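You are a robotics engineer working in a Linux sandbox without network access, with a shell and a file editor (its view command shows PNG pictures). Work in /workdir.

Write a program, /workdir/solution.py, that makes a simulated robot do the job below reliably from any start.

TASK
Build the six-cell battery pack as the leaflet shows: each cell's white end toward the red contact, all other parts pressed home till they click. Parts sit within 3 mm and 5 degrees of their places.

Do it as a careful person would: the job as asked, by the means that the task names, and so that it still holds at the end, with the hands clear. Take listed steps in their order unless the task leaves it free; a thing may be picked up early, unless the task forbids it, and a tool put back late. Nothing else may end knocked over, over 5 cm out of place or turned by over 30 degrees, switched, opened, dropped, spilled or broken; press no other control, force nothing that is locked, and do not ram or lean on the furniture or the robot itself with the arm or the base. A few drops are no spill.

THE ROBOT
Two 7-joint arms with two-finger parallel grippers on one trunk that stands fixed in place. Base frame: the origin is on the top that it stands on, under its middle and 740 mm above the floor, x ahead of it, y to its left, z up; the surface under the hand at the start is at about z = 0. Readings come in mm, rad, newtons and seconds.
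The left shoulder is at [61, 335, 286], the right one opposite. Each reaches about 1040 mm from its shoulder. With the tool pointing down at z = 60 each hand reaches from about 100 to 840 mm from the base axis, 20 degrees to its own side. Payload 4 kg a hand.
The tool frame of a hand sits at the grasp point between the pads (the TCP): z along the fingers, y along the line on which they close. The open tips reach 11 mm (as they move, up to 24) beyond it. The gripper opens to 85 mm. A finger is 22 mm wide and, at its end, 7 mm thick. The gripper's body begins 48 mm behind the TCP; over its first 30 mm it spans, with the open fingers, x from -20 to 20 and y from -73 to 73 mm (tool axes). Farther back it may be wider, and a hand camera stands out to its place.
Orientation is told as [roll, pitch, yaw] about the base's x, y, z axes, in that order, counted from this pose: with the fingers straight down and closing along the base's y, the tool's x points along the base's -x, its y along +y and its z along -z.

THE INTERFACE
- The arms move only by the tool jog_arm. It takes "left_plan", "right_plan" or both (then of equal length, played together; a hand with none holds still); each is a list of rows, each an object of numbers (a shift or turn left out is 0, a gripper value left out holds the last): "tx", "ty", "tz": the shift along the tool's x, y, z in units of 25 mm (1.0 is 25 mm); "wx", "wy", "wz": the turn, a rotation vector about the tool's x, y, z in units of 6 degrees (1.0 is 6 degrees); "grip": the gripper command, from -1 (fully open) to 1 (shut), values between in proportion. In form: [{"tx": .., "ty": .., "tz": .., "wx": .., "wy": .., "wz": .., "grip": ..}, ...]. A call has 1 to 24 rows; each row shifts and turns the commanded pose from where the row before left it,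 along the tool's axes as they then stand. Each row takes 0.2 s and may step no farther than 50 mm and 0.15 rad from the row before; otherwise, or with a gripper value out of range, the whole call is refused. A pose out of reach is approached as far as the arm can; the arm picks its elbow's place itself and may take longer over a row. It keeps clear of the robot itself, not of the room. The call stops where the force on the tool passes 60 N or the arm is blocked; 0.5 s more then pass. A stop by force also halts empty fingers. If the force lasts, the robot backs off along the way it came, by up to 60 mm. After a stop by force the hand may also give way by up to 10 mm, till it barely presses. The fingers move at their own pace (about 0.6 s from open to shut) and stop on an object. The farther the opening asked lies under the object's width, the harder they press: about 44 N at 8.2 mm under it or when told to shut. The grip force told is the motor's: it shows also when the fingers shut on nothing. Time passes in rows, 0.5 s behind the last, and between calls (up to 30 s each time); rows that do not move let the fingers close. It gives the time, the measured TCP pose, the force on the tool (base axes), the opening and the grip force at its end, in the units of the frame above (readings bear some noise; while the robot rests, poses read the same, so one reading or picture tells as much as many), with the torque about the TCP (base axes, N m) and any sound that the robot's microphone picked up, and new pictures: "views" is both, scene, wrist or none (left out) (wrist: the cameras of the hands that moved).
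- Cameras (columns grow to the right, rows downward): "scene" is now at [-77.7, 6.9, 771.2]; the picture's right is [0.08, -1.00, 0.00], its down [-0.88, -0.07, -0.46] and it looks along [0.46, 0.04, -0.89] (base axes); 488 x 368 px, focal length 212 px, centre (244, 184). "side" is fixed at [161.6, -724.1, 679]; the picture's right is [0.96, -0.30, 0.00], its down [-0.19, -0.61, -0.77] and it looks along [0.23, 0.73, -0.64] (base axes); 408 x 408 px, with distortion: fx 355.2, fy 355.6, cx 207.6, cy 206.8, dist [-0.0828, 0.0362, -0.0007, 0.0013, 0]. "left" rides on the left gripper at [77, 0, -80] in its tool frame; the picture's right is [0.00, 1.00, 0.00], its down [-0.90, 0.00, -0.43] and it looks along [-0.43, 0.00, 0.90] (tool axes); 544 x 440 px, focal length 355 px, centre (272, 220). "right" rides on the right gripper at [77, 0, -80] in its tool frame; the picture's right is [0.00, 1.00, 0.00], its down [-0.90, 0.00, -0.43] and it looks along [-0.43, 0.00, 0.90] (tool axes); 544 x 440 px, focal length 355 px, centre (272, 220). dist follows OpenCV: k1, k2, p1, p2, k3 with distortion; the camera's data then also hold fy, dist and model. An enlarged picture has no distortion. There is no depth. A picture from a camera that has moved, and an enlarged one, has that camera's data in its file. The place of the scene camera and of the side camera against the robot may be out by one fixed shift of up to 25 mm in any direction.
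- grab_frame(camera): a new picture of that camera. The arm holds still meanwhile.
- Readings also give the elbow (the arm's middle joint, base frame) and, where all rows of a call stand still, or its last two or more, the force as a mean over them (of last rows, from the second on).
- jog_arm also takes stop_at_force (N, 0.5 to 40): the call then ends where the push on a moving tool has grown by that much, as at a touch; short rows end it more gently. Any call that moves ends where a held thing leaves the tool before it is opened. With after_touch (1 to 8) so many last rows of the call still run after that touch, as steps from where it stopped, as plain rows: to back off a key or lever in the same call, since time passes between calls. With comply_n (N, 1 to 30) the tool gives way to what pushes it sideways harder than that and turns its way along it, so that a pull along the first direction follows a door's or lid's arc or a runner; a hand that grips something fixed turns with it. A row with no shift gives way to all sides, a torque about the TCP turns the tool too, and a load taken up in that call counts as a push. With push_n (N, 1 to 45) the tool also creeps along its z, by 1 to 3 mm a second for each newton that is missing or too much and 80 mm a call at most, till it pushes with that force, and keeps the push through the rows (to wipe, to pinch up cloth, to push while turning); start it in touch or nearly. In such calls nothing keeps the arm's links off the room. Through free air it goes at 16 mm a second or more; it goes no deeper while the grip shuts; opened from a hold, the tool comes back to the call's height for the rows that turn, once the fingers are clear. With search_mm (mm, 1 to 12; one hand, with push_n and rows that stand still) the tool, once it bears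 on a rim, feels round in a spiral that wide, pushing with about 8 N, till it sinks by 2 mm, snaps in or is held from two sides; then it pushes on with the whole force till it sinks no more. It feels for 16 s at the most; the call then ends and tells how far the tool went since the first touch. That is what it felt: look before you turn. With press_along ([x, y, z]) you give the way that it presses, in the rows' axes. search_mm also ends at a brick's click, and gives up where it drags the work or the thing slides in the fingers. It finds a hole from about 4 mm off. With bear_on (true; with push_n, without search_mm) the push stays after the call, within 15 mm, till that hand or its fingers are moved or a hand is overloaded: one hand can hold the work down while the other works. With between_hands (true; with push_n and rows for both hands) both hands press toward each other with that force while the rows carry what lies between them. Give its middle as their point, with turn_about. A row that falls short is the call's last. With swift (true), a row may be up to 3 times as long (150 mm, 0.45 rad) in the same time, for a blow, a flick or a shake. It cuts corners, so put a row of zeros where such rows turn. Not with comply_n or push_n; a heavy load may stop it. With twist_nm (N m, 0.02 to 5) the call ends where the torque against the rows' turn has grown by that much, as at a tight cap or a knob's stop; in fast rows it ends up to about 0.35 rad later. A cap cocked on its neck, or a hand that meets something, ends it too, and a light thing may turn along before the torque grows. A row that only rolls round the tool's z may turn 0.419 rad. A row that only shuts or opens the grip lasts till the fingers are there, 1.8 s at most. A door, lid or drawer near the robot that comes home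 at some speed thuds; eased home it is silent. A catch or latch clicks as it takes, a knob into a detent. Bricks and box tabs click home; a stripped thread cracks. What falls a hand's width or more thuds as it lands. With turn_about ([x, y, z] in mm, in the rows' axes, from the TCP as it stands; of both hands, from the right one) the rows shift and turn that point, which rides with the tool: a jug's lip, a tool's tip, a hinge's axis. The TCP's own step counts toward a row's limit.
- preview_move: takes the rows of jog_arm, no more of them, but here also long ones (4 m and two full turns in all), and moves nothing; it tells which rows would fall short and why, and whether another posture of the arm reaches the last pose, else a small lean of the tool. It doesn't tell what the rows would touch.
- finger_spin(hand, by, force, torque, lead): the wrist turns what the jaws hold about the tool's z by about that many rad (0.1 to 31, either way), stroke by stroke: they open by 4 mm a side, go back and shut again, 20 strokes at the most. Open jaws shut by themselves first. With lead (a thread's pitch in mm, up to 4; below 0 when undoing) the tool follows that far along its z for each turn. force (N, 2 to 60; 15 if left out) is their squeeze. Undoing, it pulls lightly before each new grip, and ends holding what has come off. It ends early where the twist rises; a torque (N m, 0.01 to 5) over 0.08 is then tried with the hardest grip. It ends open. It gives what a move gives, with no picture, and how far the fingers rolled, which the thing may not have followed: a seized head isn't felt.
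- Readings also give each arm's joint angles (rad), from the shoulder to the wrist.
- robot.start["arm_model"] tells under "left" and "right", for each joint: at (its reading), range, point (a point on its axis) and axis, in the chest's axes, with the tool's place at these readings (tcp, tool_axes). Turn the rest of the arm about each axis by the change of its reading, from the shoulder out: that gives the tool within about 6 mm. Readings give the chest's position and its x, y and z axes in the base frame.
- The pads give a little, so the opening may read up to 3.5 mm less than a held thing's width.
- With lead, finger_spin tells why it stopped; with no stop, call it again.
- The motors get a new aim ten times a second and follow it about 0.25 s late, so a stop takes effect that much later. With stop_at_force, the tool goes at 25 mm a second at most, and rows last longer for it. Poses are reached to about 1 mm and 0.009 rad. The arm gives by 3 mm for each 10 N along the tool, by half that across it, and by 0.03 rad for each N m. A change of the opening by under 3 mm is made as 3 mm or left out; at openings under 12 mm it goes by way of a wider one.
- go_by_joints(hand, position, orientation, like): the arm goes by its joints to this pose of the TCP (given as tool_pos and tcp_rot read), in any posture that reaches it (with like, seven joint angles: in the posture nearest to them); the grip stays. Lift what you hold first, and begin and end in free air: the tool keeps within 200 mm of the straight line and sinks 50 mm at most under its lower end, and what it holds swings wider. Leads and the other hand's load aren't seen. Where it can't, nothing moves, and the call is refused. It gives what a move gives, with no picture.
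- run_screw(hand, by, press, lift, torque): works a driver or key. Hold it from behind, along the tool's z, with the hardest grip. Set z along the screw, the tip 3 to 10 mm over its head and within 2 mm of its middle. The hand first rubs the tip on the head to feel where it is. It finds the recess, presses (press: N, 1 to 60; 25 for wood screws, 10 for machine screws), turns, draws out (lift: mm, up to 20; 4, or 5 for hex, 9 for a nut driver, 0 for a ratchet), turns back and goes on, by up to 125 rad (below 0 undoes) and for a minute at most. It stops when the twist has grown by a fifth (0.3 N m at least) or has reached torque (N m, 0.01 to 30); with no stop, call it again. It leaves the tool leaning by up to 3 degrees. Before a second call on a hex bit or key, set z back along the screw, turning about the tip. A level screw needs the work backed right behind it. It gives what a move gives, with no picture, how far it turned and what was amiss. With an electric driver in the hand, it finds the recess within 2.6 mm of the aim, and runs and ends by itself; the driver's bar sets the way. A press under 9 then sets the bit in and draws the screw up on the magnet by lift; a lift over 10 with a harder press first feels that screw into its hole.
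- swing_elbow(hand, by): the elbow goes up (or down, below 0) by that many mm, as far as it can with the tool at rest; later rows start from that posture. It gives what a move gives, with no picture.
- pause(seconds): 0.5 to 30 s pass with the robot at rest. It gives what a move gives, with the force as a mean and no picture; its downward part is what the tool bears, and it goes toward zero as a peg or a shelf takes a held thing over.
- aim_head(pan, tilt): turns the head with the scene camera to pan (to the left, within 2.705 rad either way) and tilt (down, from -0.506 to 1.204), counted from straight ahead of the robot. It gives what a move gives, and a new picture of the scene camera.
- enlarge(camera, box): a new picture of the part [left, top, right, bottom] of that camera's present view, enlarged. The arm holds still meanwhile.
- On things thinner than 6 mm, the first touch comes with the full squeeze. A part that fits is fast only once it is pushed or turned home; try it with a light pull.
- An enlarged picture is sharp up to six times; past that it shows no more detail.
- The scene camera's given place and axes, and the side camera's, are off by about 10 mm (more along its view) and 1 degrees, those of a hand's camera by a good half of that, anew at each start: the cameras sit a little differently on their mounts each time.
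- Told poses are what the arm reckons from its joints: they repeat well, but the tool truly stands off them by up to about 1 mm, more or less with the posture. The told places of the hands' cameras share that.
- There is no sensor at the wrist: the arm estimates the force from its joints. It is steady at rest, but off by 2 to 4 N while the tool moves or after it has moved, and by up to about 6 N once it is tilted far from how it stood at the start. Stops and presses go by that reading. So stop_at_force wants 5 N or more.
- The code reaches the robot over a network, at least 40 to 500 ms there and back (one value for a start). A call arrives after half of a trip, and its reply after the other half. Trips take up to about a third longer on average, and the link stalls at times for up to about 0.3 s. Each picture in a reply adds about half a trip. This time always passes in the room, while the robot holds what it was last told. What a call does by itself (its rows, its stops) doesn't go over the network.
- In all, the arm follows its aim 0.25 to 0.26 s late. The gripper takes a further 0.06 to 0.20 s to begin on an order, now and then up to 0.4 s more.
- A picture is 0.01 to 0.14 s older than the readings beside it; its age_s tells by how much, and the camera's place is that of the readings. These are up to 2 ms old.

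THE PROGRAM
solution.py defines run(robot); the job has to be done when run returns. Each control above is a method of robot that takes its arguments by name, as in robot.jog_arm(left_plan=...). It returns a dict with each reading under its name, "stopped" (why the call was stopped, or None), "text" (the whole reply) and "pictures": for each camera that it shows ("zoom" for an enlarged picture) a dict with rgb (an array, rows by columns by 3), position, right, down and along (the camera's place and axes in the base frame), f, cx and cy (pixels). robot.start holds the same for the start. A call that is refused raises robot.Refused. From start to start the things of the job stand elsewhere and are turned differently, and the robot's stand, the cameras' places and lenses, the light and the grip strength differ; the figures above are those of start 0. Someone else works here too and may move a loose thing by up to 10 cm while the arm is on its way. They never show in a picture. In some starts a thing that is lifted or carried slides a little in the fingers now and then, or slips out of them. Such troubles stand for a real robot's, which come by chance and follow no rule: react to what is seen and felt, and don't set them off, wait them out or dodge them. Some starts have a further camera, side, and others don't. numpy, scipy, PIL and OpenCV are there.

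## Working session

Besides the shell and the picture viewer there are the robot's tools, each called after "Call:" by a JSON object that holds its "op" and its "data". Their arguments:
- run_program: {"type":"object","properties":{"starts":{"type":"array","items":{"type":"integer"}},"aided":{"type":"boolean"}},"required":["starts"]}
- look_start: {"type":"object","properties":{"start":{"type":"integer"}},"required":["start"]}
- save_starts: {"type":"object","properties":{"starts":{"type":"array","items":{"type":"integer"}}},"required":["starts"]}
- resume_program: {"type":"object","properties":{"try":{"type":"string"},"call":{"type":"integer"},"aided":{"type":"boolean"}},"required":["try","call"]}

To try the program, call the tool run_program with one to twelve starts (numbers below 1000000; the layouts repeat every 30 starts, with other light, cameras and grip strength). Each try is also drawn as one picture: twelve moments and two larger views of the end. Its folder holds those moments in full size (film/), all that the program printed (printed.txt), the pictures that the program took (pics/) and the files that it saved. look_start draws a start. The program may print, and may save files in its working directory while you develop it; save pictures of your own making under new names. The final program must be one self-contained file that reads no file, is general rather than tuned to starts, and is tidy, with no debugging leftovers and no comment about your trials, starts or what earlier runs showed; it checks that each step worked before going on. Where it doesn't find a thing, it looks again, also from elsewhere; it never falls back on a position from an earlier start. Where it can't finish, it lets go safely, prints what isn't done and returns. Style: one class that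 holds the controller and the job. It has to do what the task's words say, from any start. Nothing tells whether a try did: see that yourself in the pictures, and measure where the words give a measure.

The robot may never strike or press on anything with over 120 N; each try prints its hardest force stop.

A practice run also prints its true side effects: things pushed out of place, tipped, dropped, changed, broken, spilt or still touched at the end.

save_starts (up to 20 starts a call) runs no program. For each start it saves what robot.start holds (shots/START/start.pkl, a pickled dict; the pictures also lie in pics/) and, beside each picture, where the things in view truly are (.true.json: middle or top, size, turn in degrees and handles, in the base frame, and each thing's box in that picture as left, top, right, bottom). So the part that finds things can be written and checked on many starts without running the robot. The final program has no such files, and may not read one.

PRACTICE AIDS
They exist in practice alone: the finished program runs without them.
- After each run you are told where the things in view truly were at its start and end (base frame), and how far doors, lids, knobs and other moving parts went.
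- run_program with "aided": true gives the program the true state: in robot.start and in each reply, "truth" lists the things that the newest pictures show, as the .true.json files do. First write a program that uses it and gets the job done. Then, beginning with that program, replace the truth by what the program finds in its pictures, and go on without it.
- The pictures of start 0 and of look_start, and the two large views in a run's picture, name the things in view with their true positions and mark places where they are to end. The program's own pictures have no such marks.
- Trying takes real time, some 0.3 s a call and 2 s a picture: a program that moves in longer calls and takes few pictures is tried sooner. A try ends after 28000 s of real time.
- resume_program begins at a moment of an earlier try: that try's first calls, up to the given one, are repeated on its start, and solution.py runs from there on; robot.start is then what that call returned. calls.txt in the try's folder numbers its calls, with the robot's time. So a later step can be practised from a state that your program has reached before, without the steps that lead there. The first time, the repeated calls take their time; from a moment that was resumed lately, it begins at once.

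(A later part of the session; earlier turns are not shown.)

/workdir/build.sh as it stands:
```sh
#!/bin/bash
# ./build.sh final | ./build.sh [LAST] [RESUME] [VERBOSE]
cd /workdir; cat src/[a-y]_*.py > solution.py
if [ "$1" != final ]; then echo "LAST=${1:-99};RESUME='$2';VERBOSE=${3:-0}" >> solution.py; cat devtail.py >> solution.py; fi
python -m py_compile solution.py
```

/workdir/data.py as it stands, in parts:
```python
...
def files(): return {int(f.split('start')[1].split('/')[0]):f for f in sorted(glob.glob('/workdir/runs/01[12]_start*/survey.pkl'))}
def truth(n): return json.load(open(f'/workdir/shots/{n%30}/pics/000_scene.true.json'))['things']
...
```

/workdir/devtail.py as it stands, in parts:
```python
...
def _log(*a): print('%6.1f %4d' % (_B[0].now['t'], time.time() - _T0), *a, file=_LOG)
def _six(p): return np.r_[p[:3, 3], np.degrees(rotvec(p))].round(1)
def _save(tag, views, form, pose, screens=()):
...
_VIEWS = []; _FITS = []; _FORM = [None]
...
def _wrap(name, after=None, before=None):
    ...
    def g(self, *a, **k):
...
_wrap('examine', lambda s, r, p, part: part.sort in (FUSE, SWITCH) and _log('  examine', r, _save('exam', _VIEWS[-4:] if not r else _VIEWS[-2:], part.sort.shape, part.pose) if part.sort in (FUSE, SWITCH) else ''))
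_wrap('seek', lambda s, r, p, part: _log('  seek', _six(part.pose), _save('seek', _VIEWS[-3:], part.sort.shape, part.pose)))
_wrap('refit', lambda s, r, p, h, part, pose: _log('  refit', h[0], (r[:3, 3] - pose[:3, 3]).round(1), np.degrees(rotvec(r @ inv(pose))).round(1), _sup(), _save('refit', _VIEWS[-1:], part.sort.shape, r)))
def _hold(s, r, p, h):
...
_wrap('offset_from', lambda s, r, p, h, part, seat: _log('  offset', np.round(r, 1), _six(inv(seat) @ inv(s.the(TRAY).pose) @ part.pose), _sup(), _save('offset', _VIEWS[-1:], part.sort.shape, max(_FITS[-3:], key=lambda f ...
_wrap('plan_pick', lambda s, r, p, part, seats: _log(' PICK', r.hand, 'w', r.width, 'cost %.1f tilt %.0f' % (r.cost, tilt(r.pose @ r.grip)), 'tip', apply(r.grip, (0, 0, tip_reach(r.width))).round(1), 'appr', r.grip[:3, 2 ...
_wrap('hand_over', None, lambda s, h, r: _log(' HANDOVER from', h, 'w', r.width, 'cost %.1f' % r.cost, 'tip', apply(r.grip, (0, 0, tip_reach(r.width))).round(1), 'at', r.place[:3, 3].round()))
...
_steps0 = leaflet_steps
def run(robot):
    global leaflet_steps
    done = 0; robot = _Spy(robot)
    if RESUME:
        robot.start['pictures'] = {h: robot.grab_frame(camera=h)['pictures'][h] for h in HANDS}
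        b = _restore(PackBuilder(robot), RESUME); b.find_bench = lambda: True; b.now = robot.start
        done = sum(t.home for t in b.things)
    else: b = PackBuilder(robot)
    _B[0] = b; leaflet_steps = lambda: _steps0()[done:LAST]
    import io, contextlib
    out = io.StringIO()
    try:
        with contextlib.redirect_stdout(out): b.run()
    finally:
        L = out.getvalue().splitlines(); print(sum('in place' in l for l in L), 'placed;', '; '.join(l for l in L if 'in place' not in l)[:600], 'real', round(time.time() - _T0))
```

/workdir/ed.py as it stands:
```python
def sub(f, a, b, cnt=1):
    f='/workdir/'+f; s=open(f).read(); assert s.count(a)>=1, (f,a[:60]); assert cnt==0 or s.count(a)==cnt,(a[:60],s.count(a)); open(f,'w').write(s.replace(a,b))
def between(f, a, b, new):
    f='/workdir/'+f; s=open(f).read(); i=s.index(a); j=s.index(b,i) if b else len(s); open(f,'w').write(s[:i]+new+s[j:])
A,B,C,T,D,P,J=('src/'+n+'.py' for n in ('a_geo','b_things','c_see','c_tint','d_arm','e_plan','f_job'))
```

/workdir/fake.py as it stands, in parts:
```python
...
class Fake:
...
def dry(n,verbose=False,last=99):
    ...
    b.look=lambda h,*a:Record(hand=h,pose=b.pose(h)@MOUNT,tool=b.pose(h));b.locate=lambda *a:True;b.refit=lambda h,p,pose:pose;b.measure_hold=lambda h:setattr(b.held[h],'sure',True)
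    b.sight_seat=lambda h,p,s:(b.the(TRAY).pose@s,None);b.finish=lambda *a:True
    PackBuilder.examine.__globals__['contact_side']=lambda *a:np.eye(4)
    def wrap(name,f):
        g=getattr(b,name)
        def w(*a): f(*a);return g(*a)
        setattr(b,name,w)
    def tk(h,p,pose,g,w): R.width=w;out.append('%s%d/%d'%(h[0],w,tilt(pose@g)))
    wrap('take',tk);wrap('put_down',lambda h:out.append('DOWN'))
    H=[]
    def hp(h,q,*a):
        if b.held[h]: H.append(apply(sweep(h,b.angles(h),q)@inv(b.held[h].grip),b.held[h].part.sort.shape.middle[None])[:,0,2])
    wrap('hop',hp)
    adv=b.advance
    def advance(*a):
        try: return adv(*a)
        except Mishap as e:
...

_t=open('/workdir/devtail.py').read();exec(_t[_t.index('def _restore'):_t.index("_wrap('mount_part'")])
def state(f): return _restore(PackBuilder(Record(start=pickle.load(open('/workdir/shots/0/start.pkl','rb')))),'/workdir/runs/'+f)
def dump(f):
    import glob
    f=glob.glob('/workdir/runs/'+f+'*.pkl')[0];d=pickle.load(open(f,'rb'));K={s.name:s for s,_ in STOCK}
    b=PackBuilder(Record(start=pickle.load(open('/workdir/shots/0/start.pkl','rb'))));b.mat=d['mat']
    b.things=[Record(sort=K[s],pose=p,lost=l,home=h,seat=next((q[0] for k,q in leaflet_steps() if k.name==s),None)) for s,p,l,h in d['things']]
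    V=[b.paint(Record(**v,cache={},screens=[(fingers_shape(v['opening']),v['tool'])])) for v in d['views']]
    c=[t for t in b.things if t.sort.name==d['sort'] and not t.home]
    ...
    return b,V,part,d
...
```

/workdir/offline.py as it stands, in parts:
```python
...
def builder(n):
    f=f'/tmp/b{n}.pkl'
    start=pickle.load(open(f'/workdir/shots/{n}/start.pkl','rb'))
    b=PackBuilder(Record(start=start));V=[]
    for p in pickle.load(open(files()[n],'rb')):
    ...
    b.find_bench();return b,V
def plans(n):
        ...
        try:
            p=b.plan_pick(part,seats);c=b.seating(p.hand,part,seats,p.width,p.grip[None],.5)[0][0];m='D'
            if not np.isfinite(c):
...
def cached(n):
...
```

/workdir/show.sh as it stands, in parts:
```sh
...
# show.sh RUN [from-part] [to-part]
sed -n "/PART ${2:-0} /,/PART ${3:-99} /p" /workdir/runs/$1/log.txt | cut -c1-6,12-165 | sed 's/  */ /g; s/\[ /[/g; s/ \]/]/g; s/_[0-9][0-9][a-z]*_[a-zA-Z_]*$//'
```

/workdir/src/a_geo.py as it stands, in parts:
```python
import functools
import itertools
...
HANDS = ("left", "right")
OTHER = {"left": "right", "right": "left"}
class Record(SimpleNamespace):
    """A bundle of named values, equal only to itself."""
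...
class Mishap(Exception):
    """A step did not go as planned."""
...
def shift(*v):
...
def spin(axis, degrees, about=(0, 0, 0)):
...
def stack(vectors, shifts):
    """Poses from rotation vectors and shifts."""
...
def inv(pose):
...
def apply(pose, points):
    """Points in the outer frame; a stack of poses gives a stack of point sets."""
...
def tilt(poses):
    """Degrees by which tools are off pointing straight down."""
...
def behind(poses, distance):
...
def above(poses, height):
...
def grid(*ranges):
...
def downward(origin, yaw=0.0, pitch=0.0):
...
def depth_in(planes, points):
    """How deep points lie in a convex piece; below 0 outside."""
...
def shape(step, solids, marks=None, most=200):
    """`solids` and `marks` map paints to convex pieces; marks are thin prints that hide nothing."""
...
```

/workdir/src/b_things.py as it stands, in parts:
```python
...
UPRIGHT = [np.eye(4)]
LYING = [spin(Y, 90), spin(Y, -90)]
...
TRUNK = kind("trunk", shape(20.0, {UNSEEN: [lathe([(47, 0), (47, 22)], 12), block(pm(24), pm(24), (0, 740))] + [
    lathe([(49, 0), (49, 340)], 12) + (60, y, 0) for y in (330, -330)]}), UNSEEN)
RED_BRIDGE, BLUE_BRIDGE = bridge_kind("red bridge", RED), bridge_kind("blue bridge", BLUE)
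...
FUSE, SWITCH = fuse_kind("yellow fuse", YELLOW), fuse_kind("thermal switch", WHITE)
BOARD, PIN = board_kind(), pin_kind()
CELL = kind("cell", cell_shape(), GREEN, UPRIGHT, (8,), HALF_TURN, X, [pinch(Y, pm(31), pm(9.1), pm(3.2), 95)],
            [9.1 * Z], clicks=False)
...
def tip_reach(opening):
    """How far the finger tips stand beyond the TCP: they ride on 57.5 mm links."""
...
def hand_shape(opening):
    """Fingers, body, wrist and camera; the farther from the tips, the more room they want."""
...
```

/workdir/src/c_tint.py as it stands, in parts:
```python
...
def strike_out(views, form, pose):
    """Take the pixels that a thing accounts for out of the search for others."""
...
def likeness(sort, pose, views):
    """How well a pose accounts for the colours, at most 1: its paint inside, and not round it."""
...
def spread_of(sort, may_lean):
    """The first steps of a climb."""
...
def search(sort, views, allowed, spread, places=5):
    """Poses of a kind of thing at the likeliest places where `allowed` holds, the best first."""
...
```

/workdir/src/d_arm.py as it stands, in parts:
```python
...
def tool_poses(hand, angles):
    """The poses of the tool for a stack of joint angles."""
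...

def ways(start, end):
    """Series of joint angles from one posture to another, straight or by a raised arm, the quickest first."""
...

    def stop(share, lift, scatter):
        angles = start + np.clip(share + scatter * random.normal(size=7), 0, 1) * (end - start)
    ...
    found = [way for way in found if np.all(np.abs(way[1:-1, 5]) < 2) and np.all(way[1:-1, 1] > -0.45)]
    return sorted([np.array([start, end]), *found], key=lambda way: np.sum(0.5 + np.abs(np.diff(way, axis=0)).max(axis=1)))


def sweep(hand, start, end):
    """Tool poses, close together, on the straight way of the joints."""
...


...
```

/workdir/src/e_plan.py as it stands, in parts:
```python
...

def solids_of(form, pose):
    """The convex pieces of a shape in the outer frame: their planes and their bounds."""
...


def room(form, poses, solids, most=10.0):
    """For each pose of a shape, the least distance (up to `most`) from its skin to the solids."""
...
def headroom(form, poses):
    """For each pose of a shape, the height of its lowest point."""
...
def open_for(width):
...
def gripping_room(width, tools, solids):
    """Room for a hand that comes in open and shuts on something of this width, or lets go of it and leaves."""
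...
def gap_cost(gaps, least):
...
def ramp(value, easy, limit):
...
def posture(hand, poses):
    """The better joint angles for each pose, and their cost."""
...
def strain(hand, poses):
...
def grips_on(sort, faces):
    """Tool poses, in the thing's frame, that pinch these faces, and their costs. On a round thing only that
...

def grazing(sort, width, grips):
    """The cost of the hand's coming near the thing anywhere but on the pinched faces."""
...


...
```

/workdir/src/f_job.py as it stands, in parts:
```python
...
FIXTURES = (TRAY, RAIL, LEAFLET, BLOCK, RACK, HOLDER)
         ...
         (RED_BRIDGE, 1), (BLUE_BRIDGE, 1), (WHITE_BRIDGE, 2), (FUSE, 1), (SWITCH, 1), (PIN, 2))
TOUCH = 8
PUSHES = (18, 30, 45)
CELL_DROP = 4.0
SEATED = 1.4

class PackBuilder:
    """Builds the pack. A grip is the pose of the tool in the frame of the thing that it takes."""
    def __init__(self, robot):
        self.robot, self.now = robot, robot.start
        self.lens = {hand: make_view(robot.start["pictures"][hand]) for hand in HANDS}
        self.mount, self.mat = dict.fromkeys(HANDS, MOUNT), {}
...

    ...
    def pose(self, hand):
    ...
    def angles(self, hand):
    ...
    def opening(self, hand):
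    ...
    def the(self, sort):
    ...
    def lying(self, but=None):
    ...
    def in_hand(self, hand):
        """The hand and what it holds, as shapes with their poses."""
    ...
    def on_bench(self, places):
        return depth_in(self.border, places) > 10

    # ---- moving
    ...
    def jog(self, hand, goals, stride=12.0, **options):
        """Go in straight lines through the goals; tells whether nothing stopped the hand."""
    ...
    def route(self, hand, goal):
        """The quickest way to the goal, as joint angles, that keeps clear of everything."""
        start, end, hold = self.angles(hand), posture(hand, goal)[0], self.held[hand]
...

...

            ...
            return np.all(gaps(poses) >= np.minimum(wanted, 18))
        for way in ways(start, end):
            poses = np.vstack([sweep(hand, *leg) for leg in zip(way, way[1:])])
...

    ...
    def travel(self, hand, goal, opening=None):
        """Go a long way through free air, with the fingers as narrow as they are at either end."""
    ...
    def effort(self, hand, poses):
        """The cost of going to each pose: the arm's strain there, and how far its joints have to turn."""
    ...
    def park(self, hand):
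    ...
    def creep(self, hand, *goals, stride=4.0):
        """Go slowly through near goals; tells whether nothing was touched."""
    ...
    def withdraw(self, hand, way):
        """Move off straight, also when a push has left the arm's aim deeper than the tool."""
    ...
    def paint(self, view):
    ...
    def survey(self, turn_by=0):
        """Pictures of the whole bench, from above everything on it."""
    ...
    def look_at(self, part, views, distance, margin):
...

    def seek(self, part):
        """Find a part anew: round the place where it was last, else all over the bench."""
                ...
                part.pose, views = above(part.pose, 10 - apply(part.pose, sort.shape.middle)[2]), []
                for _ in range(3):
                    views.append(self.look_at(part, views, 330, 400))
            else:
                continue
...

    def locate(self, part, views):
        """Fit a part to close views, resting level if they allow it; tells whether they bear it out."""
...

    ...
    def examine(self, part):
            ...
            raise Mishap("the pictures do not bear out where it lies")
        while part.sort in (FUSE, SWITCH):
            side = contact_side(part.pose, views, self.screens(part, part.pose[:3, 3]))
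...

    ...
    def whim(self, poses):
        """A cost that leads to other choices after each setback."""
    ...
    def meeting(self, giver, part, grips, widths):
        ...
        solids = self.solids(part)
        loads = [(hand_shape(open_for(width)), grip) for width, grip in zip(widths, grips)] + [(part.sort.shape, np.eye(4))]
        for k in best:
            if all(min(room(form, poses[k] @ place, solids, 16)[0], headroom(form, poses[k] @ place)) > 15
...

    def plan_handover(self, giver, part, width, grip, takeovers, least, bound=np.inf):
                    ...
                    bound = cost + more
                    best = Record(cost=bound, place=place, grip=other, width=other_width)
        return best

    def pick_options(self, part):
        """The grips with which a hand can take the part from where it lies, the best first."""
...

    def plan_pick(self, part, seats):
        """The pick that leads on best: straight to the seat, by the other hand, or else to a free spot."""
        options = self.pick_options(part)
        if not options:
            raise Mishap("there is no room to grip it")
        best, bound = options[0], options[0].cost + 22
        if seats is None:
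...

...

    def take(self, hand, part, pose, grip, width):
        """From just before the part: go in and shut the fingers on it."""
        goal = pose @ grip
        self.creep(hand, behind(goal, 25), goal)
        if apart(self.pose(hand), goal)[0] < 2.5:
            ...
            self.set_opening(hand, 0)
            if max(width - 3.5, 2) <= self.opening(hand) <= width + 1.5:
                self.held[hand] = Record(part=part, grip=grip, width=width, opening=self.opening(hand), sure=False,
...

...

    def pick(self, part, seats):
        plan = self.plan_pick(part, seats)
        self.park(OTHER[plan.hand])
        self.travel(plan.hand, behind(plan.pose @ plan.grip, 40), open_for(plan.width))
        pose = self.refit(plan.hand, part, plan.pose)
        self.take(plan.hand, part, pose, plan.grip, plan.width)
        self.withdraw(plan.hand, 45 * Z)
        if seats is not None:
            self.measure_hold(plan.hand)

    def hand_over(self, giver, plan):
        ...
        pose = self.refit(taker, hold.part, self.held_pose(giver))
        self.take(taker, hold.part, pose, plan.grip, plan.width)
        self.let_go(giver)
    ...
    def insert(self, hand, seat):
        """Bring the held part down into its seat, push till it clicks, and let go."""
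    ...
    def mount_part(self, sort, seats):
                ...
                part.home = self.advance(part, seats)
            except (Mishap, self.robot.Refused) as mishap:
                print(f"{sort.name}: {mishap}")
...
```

View /workdir/v/a.png

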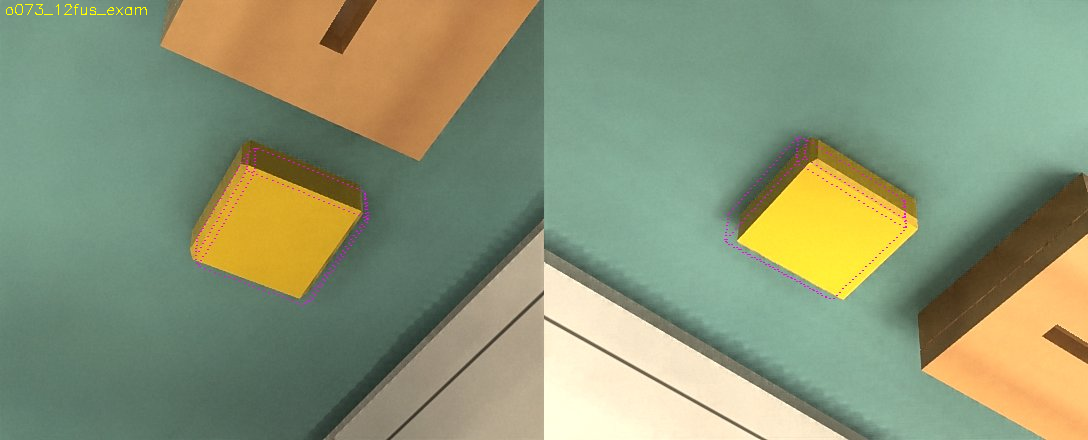

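```bash
cd /workdir && cat > e1.py <<'E'
from ed import *
sub(D,'''def sweep(hand, start, end):''','''def low_ways(hand, start, end):
    """Series of joint angles that keep the tool over the straight line and near the bench, the lowest first."""
    ends, moving = tool_poses(hand, np.array([start, end]))[:, :3, 3], [0, 1, 3]
    if tool_poses(hand, np.linspace(start, end, 12))[:, 2, 3].max() < ends[:, 2].max() + 30:
        yield np.array([start, end])
    count = 3 + int(np.abs(end - start).max() / 0.7)
    for height in range(int(ends[:, 2].mean()), 220, 25):
        way, places = np.linspace(start, end, count), np.linspace(*ends, count)[1:-1] * (1, 1, 0) + height * Z
        for _ in range(6):
            at, *moved_to = (tool_poses(hand, way[1:-1] + step)[:, :3, 3] for step in (0, *np.eye(7)[moving] / 100))
            steps = np.linalg.solve(100 * (np.stack(moved_to, axis=2) - at[..., None]), (places - at)[..., None])
            way[1:-1, moving] += np.clip(steps[..., 0], -0.3, 0.3)
        if np.abs(places - at).max() < 5 and np.all(np.abs(way[1:-1, 3] - 1.4) < 1):
            yield way


def sweep(hand, start, end):''')
sub(J,'''        """The quickest way to the goal, as joint angles, that keeps clear of everything."""''','''        """A way to the goal, as joint angles, that keeps clear of everything: low with a load, else quick."""''')
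sub(J,'''        for way in ways(start, end):''','''        for way in [*(low_ways(hand, start, end) if hold and self.setbacks == hold.setbacks else []), *ways(start, end)]:''')
E
python e1.py && ./build.sh final && cat /tmp/t2.log && python fake.py 0 3
```

```text
0 18 []
3 19 []
5 18 []
0 |br r19/0 l52/45 |br r52/9 l5/45 |br l52/6 r5/45 |br l52/3 r5/45 !no free way f DOWN !no free way f DOWN !no free way f DOWN !no free way f DOWN !no free way f DOWN !no free way f DOWN !no free way f DOWN !no free way f DOWN !no free way f DOWN !no free way f DOWN !no free way f DOWN !no free way f DOWN !no free way f DOWN !no free way f FAIL |ce l18/15 |ce r18/0 |ce !no free way f r18/0 |ce l18/0 |ce l18/15 |ce l18/15 |bo l28/8 r8/45 |sw r19/11 l19/37 |fu l19/9 r19/37 |li l60/0 |pi r5/5 l13/45 |pi l5/1 r13/37 heights [ 70.  83. 111. 180.] 1783 sim 1075 cpu 49
3 |br r19/0 l52/45 |br r19/0 l52/45 |br r52/7 l5/37 |br l52/5 r5/44 |ce l18/0 |ce l18/15 |ce l18/0 |ce l18/15 |ce l18/0 |ce l18/0 |bo l28/3 r8/45 |sw l19/12 r19/37 |fu r19/6 l19/45 |li r60/0 |pi r5/15 l13/44 |pi l5/0 r13/44 heights [ 73.  83.  92. 326.] 1894 sim 1047 cpu 35
```

```bash
cd /workdir && cat > t1.py <<'E'
from fake import *
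np.set_printoptions(precision=2,suppress=True,linewidth=160)
r0=PackBuilder.route
def route(s,h,goal):
    try: return r0(s,h,goal)
    except Mishap:
        print(h,'from',s.pose(h)[:3,3],s.angles(h),'to',goal[:3,3],posture(h,goal),'other',s.pose(OTHER[h])[:3,3],bool(s.held[h]),s.opening(h))
        solids=s.solids()+[x for sh in s.in_hand(OTHER[h]) for x in solids_of(*sh)]
        for w in [*low_ways(h,s.angles(h),posture(h,goal)[0]),*ways(s.angles(h),posture(h,goal)[0])[:3]]:
            P=np.vstack([sweep(h,*l) for l in zip(w,w[1:])]);g=room(hand_shape(s.opening(h)),P,solids,30);k=g.argmin();print(len(w),g[[0,k,-1]],P[k,:3,3],k,len(P),headroom(hand_shape(s.opening(h)),P).min())
        raise SystemExit
PackBuilder.route=route
dry(int(sys.argv[1]),last=int(sys.argv[2]))
E
python t1.py 0 7
```

```text
(no output)
```

```bash
cd /workdir && sed -i 's/raise SystemExit/sys.stdout=sys.__stdout__;raise SystemExit/; s/        print(h,.from/        sys.stdout=sys.__stdout__;print(h,\x27from/' t1.py && python t1.py 0 7
```

```text
left from [341.72 197.63 126.81] [-0.15  0.64  0.    2.02 -0.66  1.13 -0.41] to [280. 500. 320.] (array([-0.66, -0.06, -0.  ,  1.88, -0.  ,  1.33, -0.04]), np.float64(0.0)) other [310.76 144.    98.47] False 59.0
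2 [-10.02 -52.09  30.  ] [356.42 284.42 176.98] 15 52 105.35211839862042
2 [-10.02 -52.09  30.  ] [356.42 284.42 176.98] 15 52 105.35211839862042
3 [-10.02 -40.62  30.  ] [284.26 324.78 242.43] 32 59 105.35211839862042
3 [-10.02 -55.6   30.  ] [302.46 303.52 217.46] 24 65 105.35211839862042
```

```bash
cd /workdir && sed -i 's/^        for w in \[\*low_ways/        print(s.pose(h)[:3,2],s.pose(OTHER[h])[:3,2],[(k,len(solids),x[1],x[2]) for k,x in enumerate(solids) if room(hand_shape(s.opening(h)),s.pose(h),[x],30)[0]<0])\n&/' t1.py && python t1.py 0 7; python - <<'E'
import sys;sys.path.insert(0,'/workdir')
from fake import *
b=cached(0);print([(t.sort.name,t.pose[:3,3].round(),np.degrees(np.arctan2(t.pose[1,0],t.pose[0,0])).round()) for t in b.things if t.sort in FIXTURES]);print([(t['name'],t['centre'],t['yaw']) for t in truth(0) if t['size'][0]>100])
E
```

```text
left from [341.72 197.63 126.81] [-0.15  0.64  0.    2.02 -0.66  1.13 -0.41] to [280. 500. 320.] (array([-0.66, -0.06, -0.  ,  1.88, -0.  ,  1.33, -0.04]), np.float64(0.0)) other [310.76 144.    98.47] False 59.0
[-0.35 -0.61 -0.71] [ 0.35  0.61 -0.71] [(5, 120, array([430.  , 457.45,   0.  ]), array([789.14, 960.45, 800.  ]))]
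2 [-10.02 -52.09  30.  ] [356.42 284.42 176.98] 15 52 105.35211839862042
2 [-10.02 -52.09  30.  ] [356.42 284.42 176.98] 15 52 105.35211839862042
3 [-10.02 -40.62  30.  ] [284.26 324.78 242.43] 32 59 105.35211839862042
3 [-10.02 -55.6   30.  ] [302.46 303.52 217.46] 24 65 105.35211839862042
[('tray', array([420.,  15.,  -0.]), np.float64(-90.0)), ('rail', array([ 521., -417.,    0.]), np.float64(-180.0)), ('leaflet', array([681.,  12.,   0.]), np.float64(-90.0)), ('contact block', array([ 407., -265.,    0.]), np.float64(-90.0)), ('cell rack', array([336., 336.,   0.]), np.float64(83.0)), ('board holder', array([526.,  14.,   0.]), np.float64(90.0))]
[('protection board', [556.0, 43.0, 4.0], -90.0), ('battery lid', [314.0, 4.0, 7.0], -87.0)]
```

```bash
cd /workdir && cat > e1.py <<'E'
from ed import *
between(D,'''    def stop(share, lift, scatter):''','''    return sorted([np.array([start, end])''','''    def stop(share, lift, scatter, stray):
        angles = start + np.clip(share + scatter * random.normal(size=7), 0, 1) * (end - start)
        angles += stray * random.normal(size=7) * (1, 0.3, 0, 0.5, 1, 1, 0)
        return angles + lift * np.array([0, -1, 0, 0, 0, np.cos(angles[4]), 0])
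    found = [np.array([start, *(stop(share, lift, *chance) for share in shares), end])
             for chance in [(0, 0)] + 10 * [(0.5, 0), (0.3, 0.3)] for lift in (0.15, 0.3, 0.5, 0.75)
             for shares in ([0.5], [0.1], [0.9], [0.2, 0.8], [0, 0.7], [0.3, 1], [0, 1])]
    found = [way for way in found if within_limits(way[1:-1])]
''')
sub(D,'''def ways(start, end):''','''def within_limits(angles):
    return np.all((angles[:, 1] > -0.45) & (np.abs(angles[:, 3] - 1.4) < 1.05) & (np.abs(angles[:, 4]) < 2.95)
                  & (np.abs(angles[:, 5]) < 2))


def ways(start, end):''')
sub(D,'''np.all(np.abs(way[1:-1, 3] - 1.4) < 1):''','''within_limits(way[1:-1]):''')
sub(J,'''        loads = [(hand_shape(open_for(width)), grip) for width, grip in zip(widths, grips)] + [(part.sort.shape, np.eye(4))]
''','''        loads = [(hand_shape(open_for(width)), behind(grip, back)) for width, grip in zip(widths, grips)
                 for back in (0, 45)] + [(part.sort.shape, np.eye(4))]
''')
# seek / examine
between(J,'''    def seek(self, part):''','''    def locate(self, part, views):''','''    def whereabouts(self, part):
        """Poses that a part may have: the last one known, then what new pictures show round there or anywhere."""
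        sort = Record(**{**vars(part.sort), "rests": LYING + UPRIGHT + [spin(X, 180)], "heights": (0, 12, 24)})
        last = part.pose
        if not part.lost:
            yield last
        for turn_by in (None, 0, 45)[last is None:]:
            part.pose, part.lost, views = last, True, []
            if turn_by is None:
                part.pose = above(last, 10 - apply(last, sort.shape.middle)[2])
                with contextlib.suppress(*self.troubles):
                    while len(views) < 3:
                        views.append(self.look_at(part, views, 330, 400))
            else:
                self.park("left"), self.park("right")
                views = [self.paint(view) for view in self.survey(turn_by + 10 * self.setbacks)]
            strike_out(views, TRUNK.shape, np.eye(4))
            for thing in self.lying(part):
                strike_out(views, thing.sort.shape, thing.pose)
            found = search(sort, views, self.on_bench, spread_of(sort, True), 4) if views else []
            yield from [pose for pose in found[:3] if likeness(sort, pose, views) > (0.3 if turn_by is None else 0.1)]

''')
between(J,'''        for _ in range(3):
            if part.lost:
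                self.seek(part)''','''        while part.sort in (FUSE, SWITCH):''','''        for part.pose in self.whereabouts(part):
            part.lost, views = False, []
            with contextlib.suppress(*self.troubles):
                while len(views) < 2:
                    views.append(self.look_at(part, views, distance, 20))
                if self.locate(part, views):
                    break
        else:
            part.lost = True
            raise Mishap("it is nowhere to be seen")
''')
sub(A,'import functools','import contextlib\nimport functools')
sub(J,'''        self.robot, self.now = robot, robot.start
''','''        self.robot, self.now, self.troubles = robot, robot.start, (Mishap, robot.Refused)
''')
sub(J,'except (Mishap, self.robot.Refused) as mishap','except self.troubles as mishap',2)
sub(J,'''        return depth_in(self.border, places) > 10
''','''        return (depth_in(self.border, places) > 10) & (np.hypot(places[:, 0], places[:, 1]) > 75)
''')
# drag
sub(J,'''    def plan_pick(self, part, seats):
        """The pick that leads on best: straight to the seat, by the other hand, or else to a free spot."""
        options = self.pick_options(part)
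        if not options:
            raise Mishap("there is no room to grip it")
''','''    def plan_drag(self, part):
        """A hand, its pose with the shut fingers on the part, and a shift that gives the part more room; or None."""
        form, solids = part.sort.shape, self.solids(part)
        heights = apply(part.pose, form.corners)[:, 2]
        walls = [solid for solid in solids if solid[2][2] > heights.min() + 2]
        before, middle = room(form, part.pose, walls, 40)[0], apply(part.pose, form.middle)
        top = np.mean([spot for spot in apply(part.pose, form.spots) if spot[2] > heights.max() - 0.4], axis=0)
        tools = np.array([behind(downward(top, yaw, pitch), tip_reach(0))
                          for yaw, pitch in grid(range(0, 360, 15), (0, -15, 15))])
        costs = np.array([self.effort(hand, tools) for hand in HANDS]) + tilt(tools) / 5 + self.whim(tools)
        options = []
        for heading, length in grid(range(0, 360, 15), (25, 40, 60)):
            way = apply(spin(Z, heading), length * X)
            moves = stack(np.zeros((13, 3)), np.linspace(0 * way, way, 13))
            gaps = room(form, moves @ part.pose, walls, 40)
            if gaps[-1] > before + 5 and gaps.min() > min(before, 1) - 1 and self.on_bench((middle + way)[None]):
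                clear = room(hand_shape(0), moves[::3, None] @ tools, solids, 3).reshape(5, -1).min(axis=0)
                own = costs + gap_cost(clear, 0.5) + length / 20 - gaps[-1] / 4 + (middle + way)[0] / 100
                hand, k = np.unravel_index(np.argmin(own), own.shape)
                options.append(Record(cost=own[hand, k], hand=HANDS[hand], pose=tools[k], way=way))
        return min((option for option in options if np.isfinite(option.cost)), key=lambda option: option.cost, default=None)

    def plan_pick(self, part, seats, options):
        """The pick that leads on best: straight to the seat, by the other hand, or else to a free spot."""
        if not options:
            raise Mishap("there is no room to grip it")
''')
sub(J,'''    def pick(self, part, seats):
        plan = self.plan_pick(part, seats)
''','''    def drag(self, part, plan):
        """Draw a part over the bench under the finger tips."""
        self.park(OTHER[plan.hand])
        self.travel(plan.hand, above(plan.pose, 30), 0)
        self.creep(plan.hand, above(plan.pose, -2), stride=3)
        self.jog(plan.hand, [shift(plan.way) @ self.pose(plan.hand)], 4, push_n=DRAG,
                 press_along=(-plan.pose[2, :3]).tolist())
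        part.pose = shift(plan.way) @ part.pose
        self.withdraw(plan.hand, 45 * Z)

    def pick(self, part, seats):
        """Take a part up, or draw it out of a tight spot first."""
        options = self.pick_options(part)
        plan = self.plan_drag(part) if not options or options[0].cost + self.setbacks > CRAMPED else None
        if plan and (not options or self.setbacks % 2 == 0):
            return self.drag(part, plan)
        plan = self.plan_pick(part, seats, options)
''')
sub(J,'TOUCH = 8\n','TOUCH = 8\nDRAG = 8\nCRAMPED = 10\n')
sub('devtail.py',"_wrap('seek', lambda s, r, p, part: _log('  seek', _six(part.pose), _save('seek', _VIEWS[-3:], part.sort.shape, part.pose)))\n","""_wh0 = PackBuilder.whereabouts
def _wh(s, part):
    for k, p in enumerate(_wh0(s, part)):
        if k or part.lost: _log('  seek', k, _six(p), _save('seek', _VIEWS[-3:], part.sort.shape, p))
        yield p
PackBuilder.whereabouts = _wh
_wrap('drag', None, lambda s, part, p: _log(' DRAG', p.hand, p.way.round(), 'from', p.pose[:3, 3].round(1), 'tilt %.0f' % tilt(p.pose)))
""")
sub('devtail.py',"lambda s, r, p, part, seats: _log(' PICK'","lambda s, r, p, part, seats, o: _log(' PICK'")
sub('devtail.py',"_steps0()[done:LAST]","_steps0()[done:LAST] if isinstance(LAST, int) else [_steps0()[k] for k in LAST]")
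sub('offline.py','b.plan_pick(part,seats)','b.plan_pick(part,seats,b.pick_options(part))')
sub('offline.py',"PackBuilder(Record(start=start))","PackBuilder(Record(start=start,Refused=KeyError))")
sub('offline.py',"'rb'))))\n    T,","'rb')),Refused=KeyError))\n    T,")
sub('fake.py',"'rb')))),'/workdir/runs/'+f)","'rb')),Refused=KeyError)),'/workdir/runs/'+f)")
sub('fake.py',"'rb'))));b.mat","'rb')),Refused=KeyError));b.mat")
sub('fake.py',"wrap('put_down',lambda h:out.append('DOWN'))","wrap('put_down',lambda h:out.append('DOWN'));wrap('drag',lambda p,q:out.append('DRAG'))")
E
python e1.py && ./build.sh final && cat > t1.py <<'E'
from fake import *
np.set_printoptions(precision=2,suppress=True,linewidth=160)
for f,s in (('022_start2/mishap074.pkl',FUSE),('022_start14/mishap114.pkl',PIN)):
    b=state(f);p=next(t for t in b.things if t.sort is s and not t.home);b.setbacks=0;t=time.time();o=b.pick_options(p);q=b.plan_drag(p)
    print(p.pose[:3,3],[round(x.cost,1) for x in o[:3]],q and (q.hand,q.way,q.pose[:3,3],tilt(q.pose),q.cost),time.time()-t)
    if q: p.pose=shift(q.way)@p.pose;print([round(x.cost,1) for x in b.pick_options(p)[:3]])
E
python t1.py; cat /tmp/t2.log | tr '\n' ';'
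```

```text
[532.28 -72.99   3.12] [] ('left', array([-17.68, -17.68,   0.  ]), array([532.44, -73.13,  30.32]), np.float64(0.0), np.float64(-0.23295995540823)) 0.9562997817993164
[np.float64(0.1), np.float64(0.1), np.float64(0.1)]
[476.9   65.4    6.77] [] ('left', array([12.5 , 21.65,  0.  ]), array([477.76,  61.81,  37.34]), np.float64(0.0), np.float64(3.588270432190964)) 1.0503571033477783
[np.float64(5.8), np.float64(5.8), np.float64(5.9)]
0 18 [];3 19 [];5 18 [];6 19 [];9 18 [];13 19 [];16 18 [];17 19 [];18 19 [];19 19 [];21 17 [];22 19 [];24 19 [];
```

```bash
cd /workdir && ./build.sh "[12]" "" 1 && grep -o "'yellow fuse', [^)]*" runs/022_start2/log.txt
```

```text
'yellow fuse', [531.0, -73.0, 3.0]
```

Call:
{"op": "run_program", "data": {"starts": [2]}}

```text
start 2: the program crashed; ended at 132 s after 47 calls; force stops 0; side effects: none; picture: runs/023_start2/film.png
truly, at the start (base frame, mm): lithium cell middle [321.0, 432.0, 17.0], turned -109.0 degrees; lithium cell middle [367.0, 417.0, 17.0], turned 71.0 degrees; lithium cell middle [412.0, 401.0, 17.0], turned -109.0 degrees; lithium cell middle [292.0, 345.0, 17.0], turned 71.0 degrees; lithium cell middle [337.0, 329.0, 17.0], turned 71.0 degrees; lithium cell middle [383.0, 314.0, 17.0], turned -109.0 degrees; blue contact bridge middle [198.0, -64.0, 3.0], turned -3.0 degrees; red contact bridge middle [323.0, 86.0, 3.0], turned -147.0 degrees; white contact bridge middle [222.0, -2.0, 3.0], turned 95.0 degrees; white contact bridge middle [292.0, -57.0, 3.0], turned 42.0 degrees; protection board middle [517.0, 72.0, 21.0], turned -88.0 degrees; yellow fuse middle [531.0, -72.0, 3.0], turned 173.0 degrees; white thermal switch middle [267.0, -255.0, 3.0], turned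 85.0 degrees; battery lid middle [216.0, 101.0, 7.0], turned -141.0 degrees; locking pin middle [224.0, -209.0, 7.0], turned 21.0 degrees; locking pin middle [364.0, -350.0, 7.0], turned -18.0 degrees
truly, at the end (base frame, mm): lithium cell middle [321.0, 432.0, 17.0], turned -109.0 degrees; lithium cell middle [367.0, 417.0, 17.0], turned 71.0 degrees; lithium cell middle [412.0, 401.0, 17.0], turned -109.0 degrees; lithium cell middle [292.0, 345.0, 17.0], turned 71.0 degrees; lithium cell middle [337.0, 329.0, 17.0], turned 71.0 degrees; lithium cell middle [383.0, 314.0, 17.0], turned -109.0 degrees; blue contact bridge middle [198.0, -64.0, 3.0], turned -3.0 degrees; red contact bridge middle [323.0, 86.0, 3.0], turned -147.0 degrees; white contact bridge middle [222.0, -2.0, 3.0], turned 95.0 degrees; white contact bridge middle [292.0, -57.0, 3.0], turned 42.0 degrees; protection board middle [517.0, 72.0, 21.0], turned -88.0 degrees; yellow fuse middle [529.0, -80.0, 10.0], turned -91.0 degrees; white thermal switch middle [267.0, -255.0, 3.0], turned 85.0 degrees; battery lid middle [216.0, 101.0, 7.0], turned -141.0 degrees; locking pin middle [224.0, -209.0, 7.0], turned 21.0 degrees; locking pin middle [364.0, -350.0, 7.0], turned -18.0 degrees
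0 placed;  real 93
Traceback (most recent call last):
  File "solution.py", line 2102, in run
    with contextlib.redirect_stdout(out): b.run()
                                          ~~~~~^^
  File "solution.py", line 1970, in run
    while steps and self.mount_part(*steps[0]):
                    ~~~~~~~~~~~~~~~^^^^^^^^^^^
  File "solution.py", line 2008, in g
    try: r = f(self, *a, **k)
             ~^^^^^^^^^^^^^^^
  File "solution.py", line 1934, in mount_part
    part.home = self.advance(part, seats)
                ~~~~~~~~~~~~^^^^^^^^^^^^^
  File "solution.py", line 2008, in g
    try: r = f(self, *a, **k)
             ~^^^^^^^^^^^^^^^
  File "solution.py", line 1915, in advance
    hold = self.held[hand]
           ~~~~~~~~~^^^^^^
KeyError: None
```

```bash
cd /workdir && tail -12 runs/023_start2/log.txt | cut -c1-200; ls runs/023_start2/film
```

```text
 128.7   89    creep l True [-0.1  0.2 -1.8 -0.2 -0.1 -0. ]
 128.7   91      cmd l {'push_n': 8} [519.0, -96.0, 24.4] F [0.7, -0.8, 0.3] w 0.0
 130.7   92      cmd l  [518.8, -95.5, 70.1] F [0.8, -0.1, 1.0] w 0.0
 132.1   92 MISHAP 3 KeyError(None) Traceback (most recent call last):
  File "solution.py", line 2008, in g
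    try: r = f(self, *a, **k)
             ~^^^^^^^^^^^^^^^
  File "solution.py", line 1915, in advance
    hold = self.held[hand]
           ~~~~~~~~~^^^^^^
KeyError: None

00_0s.png
01_6s.png
02_27s.png
03_37s.png
04_44s.png
05_58s.png
06_64s.png
07_92s.png
08_103s.png
09_109s.png
10_126s.png
11_132s.png
```

```bash
cd /workdir && cat > e1.py <<'E'
from ed import *
between(J,'''    def pick_options(self, part):''','''        best, bound = options[0], options[0].cost + 22''','''    def pick_options(self, part, candidates):
        """Those of the candidate grips with which a hand can take the part from where it lies, the best first."""
        sort, solids, options = part.sort, self.solids(part), []
        floor = apply(part.pose, sort.shape.corners)[:, 2].min()
        floor = floor if floor < 2 else 0
        for pose, width, grips, costs in candidates(sort, part.pose):
            index = np.flatnonzero(tilt(pose @ grips) < 50)
            tools = pose @ grips[index]
            low = np.minimum(*(headroom(hand_shape(w), tools) for w in (width, open_for(width))))
            costs = costs[index] + (tilt(tools) / 22) ** 2 + self.whim(tools) + np.where(low < floor + 0.6, np.inf, 0)
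            for hand in HANDS:
                own = costs + np.maximum(strain(hand, tools), strain(hand, behind(tools, 40)))
                best = np.argsort(own)[:1200]
                best = best[np.isfinite(own[best])]
                own[best] += grazing(sort, width, grips[index[best]])
                best = best[np.isfinite(own[best])]
                own = own[best] + gap_cost(gripping_room(width, tools[best], solids), 0.5)
                options += [Record(cost=cost, hand=hand, pose=pose, grip=grip, width=width, exact=candidates is exact_grips)
                            for cost, grip in zip(own, grips[index[best]]) if np.isfinite(cost)]
        return sorted(options, key=lambda option: option.cost)

    def plan_pick(self, part, seats):
        """The pick that leads on best: straight to the seat, by the other hand, or else to a free spot."""
        options = self.pick_options(part, exact_grips)
        if not options or options[0].cost > ROUGH:
            rough = self.pick_options(part, rough_grips)
            if rough and (not options or rough[0].cost < options[0].cost):
                return rough[0]
        if not options:
            raise Mishap("there is no room to grip it")
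''')
between(J,'''    def drag(self, part, plan):''','''        self.park(OTHER[plan.hand])
        self.travel(plan.hand, behind(plan.pose''','''    def pick(self, part, seats):
        plan = self.plan_pick(part, seats)
''')
sub(J,'''        self.take(plan.hand, part, pose, plan.grip, plan.width)
        self.withdraw(plan.hand, 45 * Z)
        if seats is not None:''','''        self.take(plan.hand, part, pose, plan)
        self.withdraw(plan.hand, 45 * Z)
        if seats is not None and plan.exact:''')
sub(J,'self.take(taker, hold.part, pose, plan.grip, plan.width)','self.take(taker, hold.part, pose, plan)')
sub(J,'best = Record(cost=bound, place=place, grip=other, width=other_width)','best = Record(cost=bound, place=place, grip=other, width=other_width, exact=True)')
sub(J,'''    def take(self, hand, part, pose, grip, width):
        """From just before the part: go in and shut the fingers on it."""
        goal = pose @ grip
''','''    def take(self, hand, part, pose, plan):
        """From just before the part: go in and shut the fingers on it."""
        goal, width = pose @ plan.grip, plan.width
''')
sub(J,'if max(width - 3.5, 2) <= self.opening(hand) <= width + 1.5:','if max(width - 3.5 if plan.exact else 0, 2) <= self.opening(hand) <= width + 1.5:')
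sub(J,'DRAG = 8\nCRAMPED = 10\n','')
sub(P,'''def grazing(sort, width, grips):''','''def exact_grips(sort, pose):
    """Groups of grips square to the faces of a thing: its pose, their width, the grips and their costs."""
    for angle, faces in itertools.product([0] if sort.axis is None else (0, 15, -15, 30, -30), sort.pinches):
        grips, costs = grips_on(sort, faces)
        yield pose @ spin(sort.axis, angle) if angle else pose, faces.width, grips, costs + abs(angle) / 30


def rough_grips(sort, pose):
    """The same for grips from any side that shut on a thing askew, good only to lift it out of a tight spot."""
    middle = apply(pose, sort.shape.middle)
    options = grid((0, 4, -4, 8, -8), np.arange(0, 7, 0.75), (0, 4, -4, 8, -8), (0, 15, -15, 30, -30), (0, 180))
    aside, deep, roll, pitch, flip = options.T
    tips = stack(np.radians(roll[:, None]) * X, np.column_stack([aside, 0 * aside, -deep]))
    tips = tips @ stack(np.radians(180 + pitch[:, None]) * Y, 0 * Z) @ stack(np.radians(flip[:, None]) * Z, 0 * Z)
    for yaw in range(0, 180, 10):
        axes = shift(middle) @ spin(Z, yaw)
        span = apply(inv(axes) @ pose, sort.shape.corners)[:, 1]
        width = float(np.ceil(np.ptp(span)))
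        cover = deep - np.abs(np.sin(np.radians(roll))) * width / 2
        if width < 72:
            tools = axes @ shift((span.min() + span.max()) / 2 * Y) @ behind(tips, tip_reach(width))
            yield pose, width, inv(pose) @ tools, ROUGH + ramp(cover, 2.5, -0.6) + (np.abs(aside) + np.abs(roll)) / 4


def grazing(sort, width, grips):''')
sub(P,'''def solids_of(form, pose):''','''ROUGH = 8


def solids_of(form, pose):''')
sub('devtail.py',"""_wrap('drag', None, lambda s, part, p: _log(' DRAG', p.hand, p.way.round(), 'from', p.pose[:3, 3].round(1), 'tilt %.0f' % tilt(p.pose)))
""","")
sub('devtail.py',"lambda s, r, p, part, seats, o: _log(' PICK'","lambda s, r, p, part, seats: _log(' PICK' if r.exact else ' ROUGH'")
sub('offline.py','b.plan_pick(part,seats,b.pick_options(part))','b.plan_pick(part,seats)')
sub('fake.py',";wrap('drag',lambda p,q:out.append('DRAG'))","")
sub('fake.py',"def tk(h,p,pose,g,w): R.width=w;out.append('%s%d/%d'%(h[0],w,tilt(pose@g)))","def tk(h,p,pose,q): R.width=q.width;out.append('%s%s%d/%d'%('' if q.exact else 'ROUGH',h[0],q.width,tilt(pose@q.grip)))")
E
python e1.py && ./build.sh final && cat > t1.py <<'E'
from fake import *
np.set_printoptions(precision=2,suppress=True,linewidth=160)
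for f,s in (('022_start2/mishap074.pkl',FUSE),('022_start14/mishap114.pkl',PIN)):
    b=state(f);p=next(t for t in b.things if t.sort is s and not t.home);b.setbacks=0;t=time.time();o=b.pick_options(p,rough_grips)
    print(p.pose[:3,3],len(o),[(round(x.cost,1),x.width,(x.pose@x.grip)[:3,1:3].T) for x in o[:1]],time.time()-t)
E
python t1.py
```

```text
[532.28 -72.99   3.12] 136 [(np.float64(10.6), 26.0, array([[ 0.64,  0.77,  0.  ],
       [-0.  ,  0.  , -1.  ]]))] 0.9265851974487305
[476.9   65.4    6.77] 642 [(np.float64(9.1), 21.0, array([[ 0., -1.,  0.],
       [ 0., -0., -1.]]))] 2.1424081325531006
```

```bash
cd /workdir && cat > t1.py <<'E'
from fake import *
np.set_printoptions(precision=1,suppress=True,linewidth=160)
R=np.random.default_rng(int(sys.argv[1]));res={}
for k in range(int(sys.argv[2])):
    b=cached(R.choice(sorted(files())));s=[FUSE,PIN,RED_BRIDGE,CELL][k%4];p=b.the(s);S=b.solids(p)
    while 1:
        P=shift(R.uniform(150,600),R.uniform(-350,380),0)@spin(Z,R.uniform(0,360))@s.rests[0]
        P=above(P,-apply(P,s.shape.corners)[:,2].min())
        g=room(s.shape,P,S,20)[0]
        if 0<g<5 and b.on_bench(P[None,:3,3])[0]: break
    p.pose=P;near=min(b.lying(p),key=lambda t:room(s.shape,P,solids_of(t.sort.shape,t.pose),20)[0]).sort.name
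    o=b.pick_options(p,exact_grips);r='E'
    if not o or o[0].cost>8:
        q=b.pick_options(p,rough_grips);r='R' if q and (not o or q[0].cost<o[0].cost) else 'e' if o else 'X'
        if r=='X': print(s.name,near,P[:3,3],round(g,1))
    res.setdefault(s.name,[]).append(r)
print({k:''.join(sorted(v)) for k,v in res.items()})
E
python t1.py 1 80 & python t1.py 2 80; wait
```

```text
{'yellow fuse': 'EEEEEEEEEEEEEEEEEERR', 'pin': 'EEEEEEEEEEEERRRRRRRe', 'red bridge': 'EEEEEEEEEEEEEEEEEEER', 'cell': 'EEEEEEEEEEEEEEEEEEER'}
yellow fuse board holder [551.7 348.2   3. ] 0.3
yellow fuse leaflet [ 572.3 -211.5    3. ] 0.1
red bridge board [506.2 214.3   2.7] 1.8
pin board [575.2  -1.    6.5] 0.4
yellow fuse board [ 480.2 -123.3    3. ] 2.5
{'yellow fuse': 'EEEEEEEEEEEEERRXXXee', 'pin': 'EEEEEEEEEEEEEERRRRRX', 'red bridge': 'EEEEEEEEEEEEEEEEEEEX', 'cell': 'EEEEEEEEEEEEEEEERRRR'}
```

```bash
cd /workdir && ./build.sh && cat > summ.sh <<'E'
#!/bin/bash
# summ.sh RUNNO
for d in /workdir/runs/$1_start*; do echo "== $(basename $d): $(tail -1 $d/log.txt | cut -c1-6) $(grep -c REFUSED $d/log.txt) refused"; awk '/PART/{p=$4" "$5} /MISHAP|ROUGH|PUTDOWN|seek/{ $2=""; sub(/Mishap\(/,""); print "  ",p,substr($0,1,75)}' $d/log.txt | sed 's/  */ /g' | head -${2:-12}; done
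E
chmod +x summ.sh
```

```text
(no output)
```

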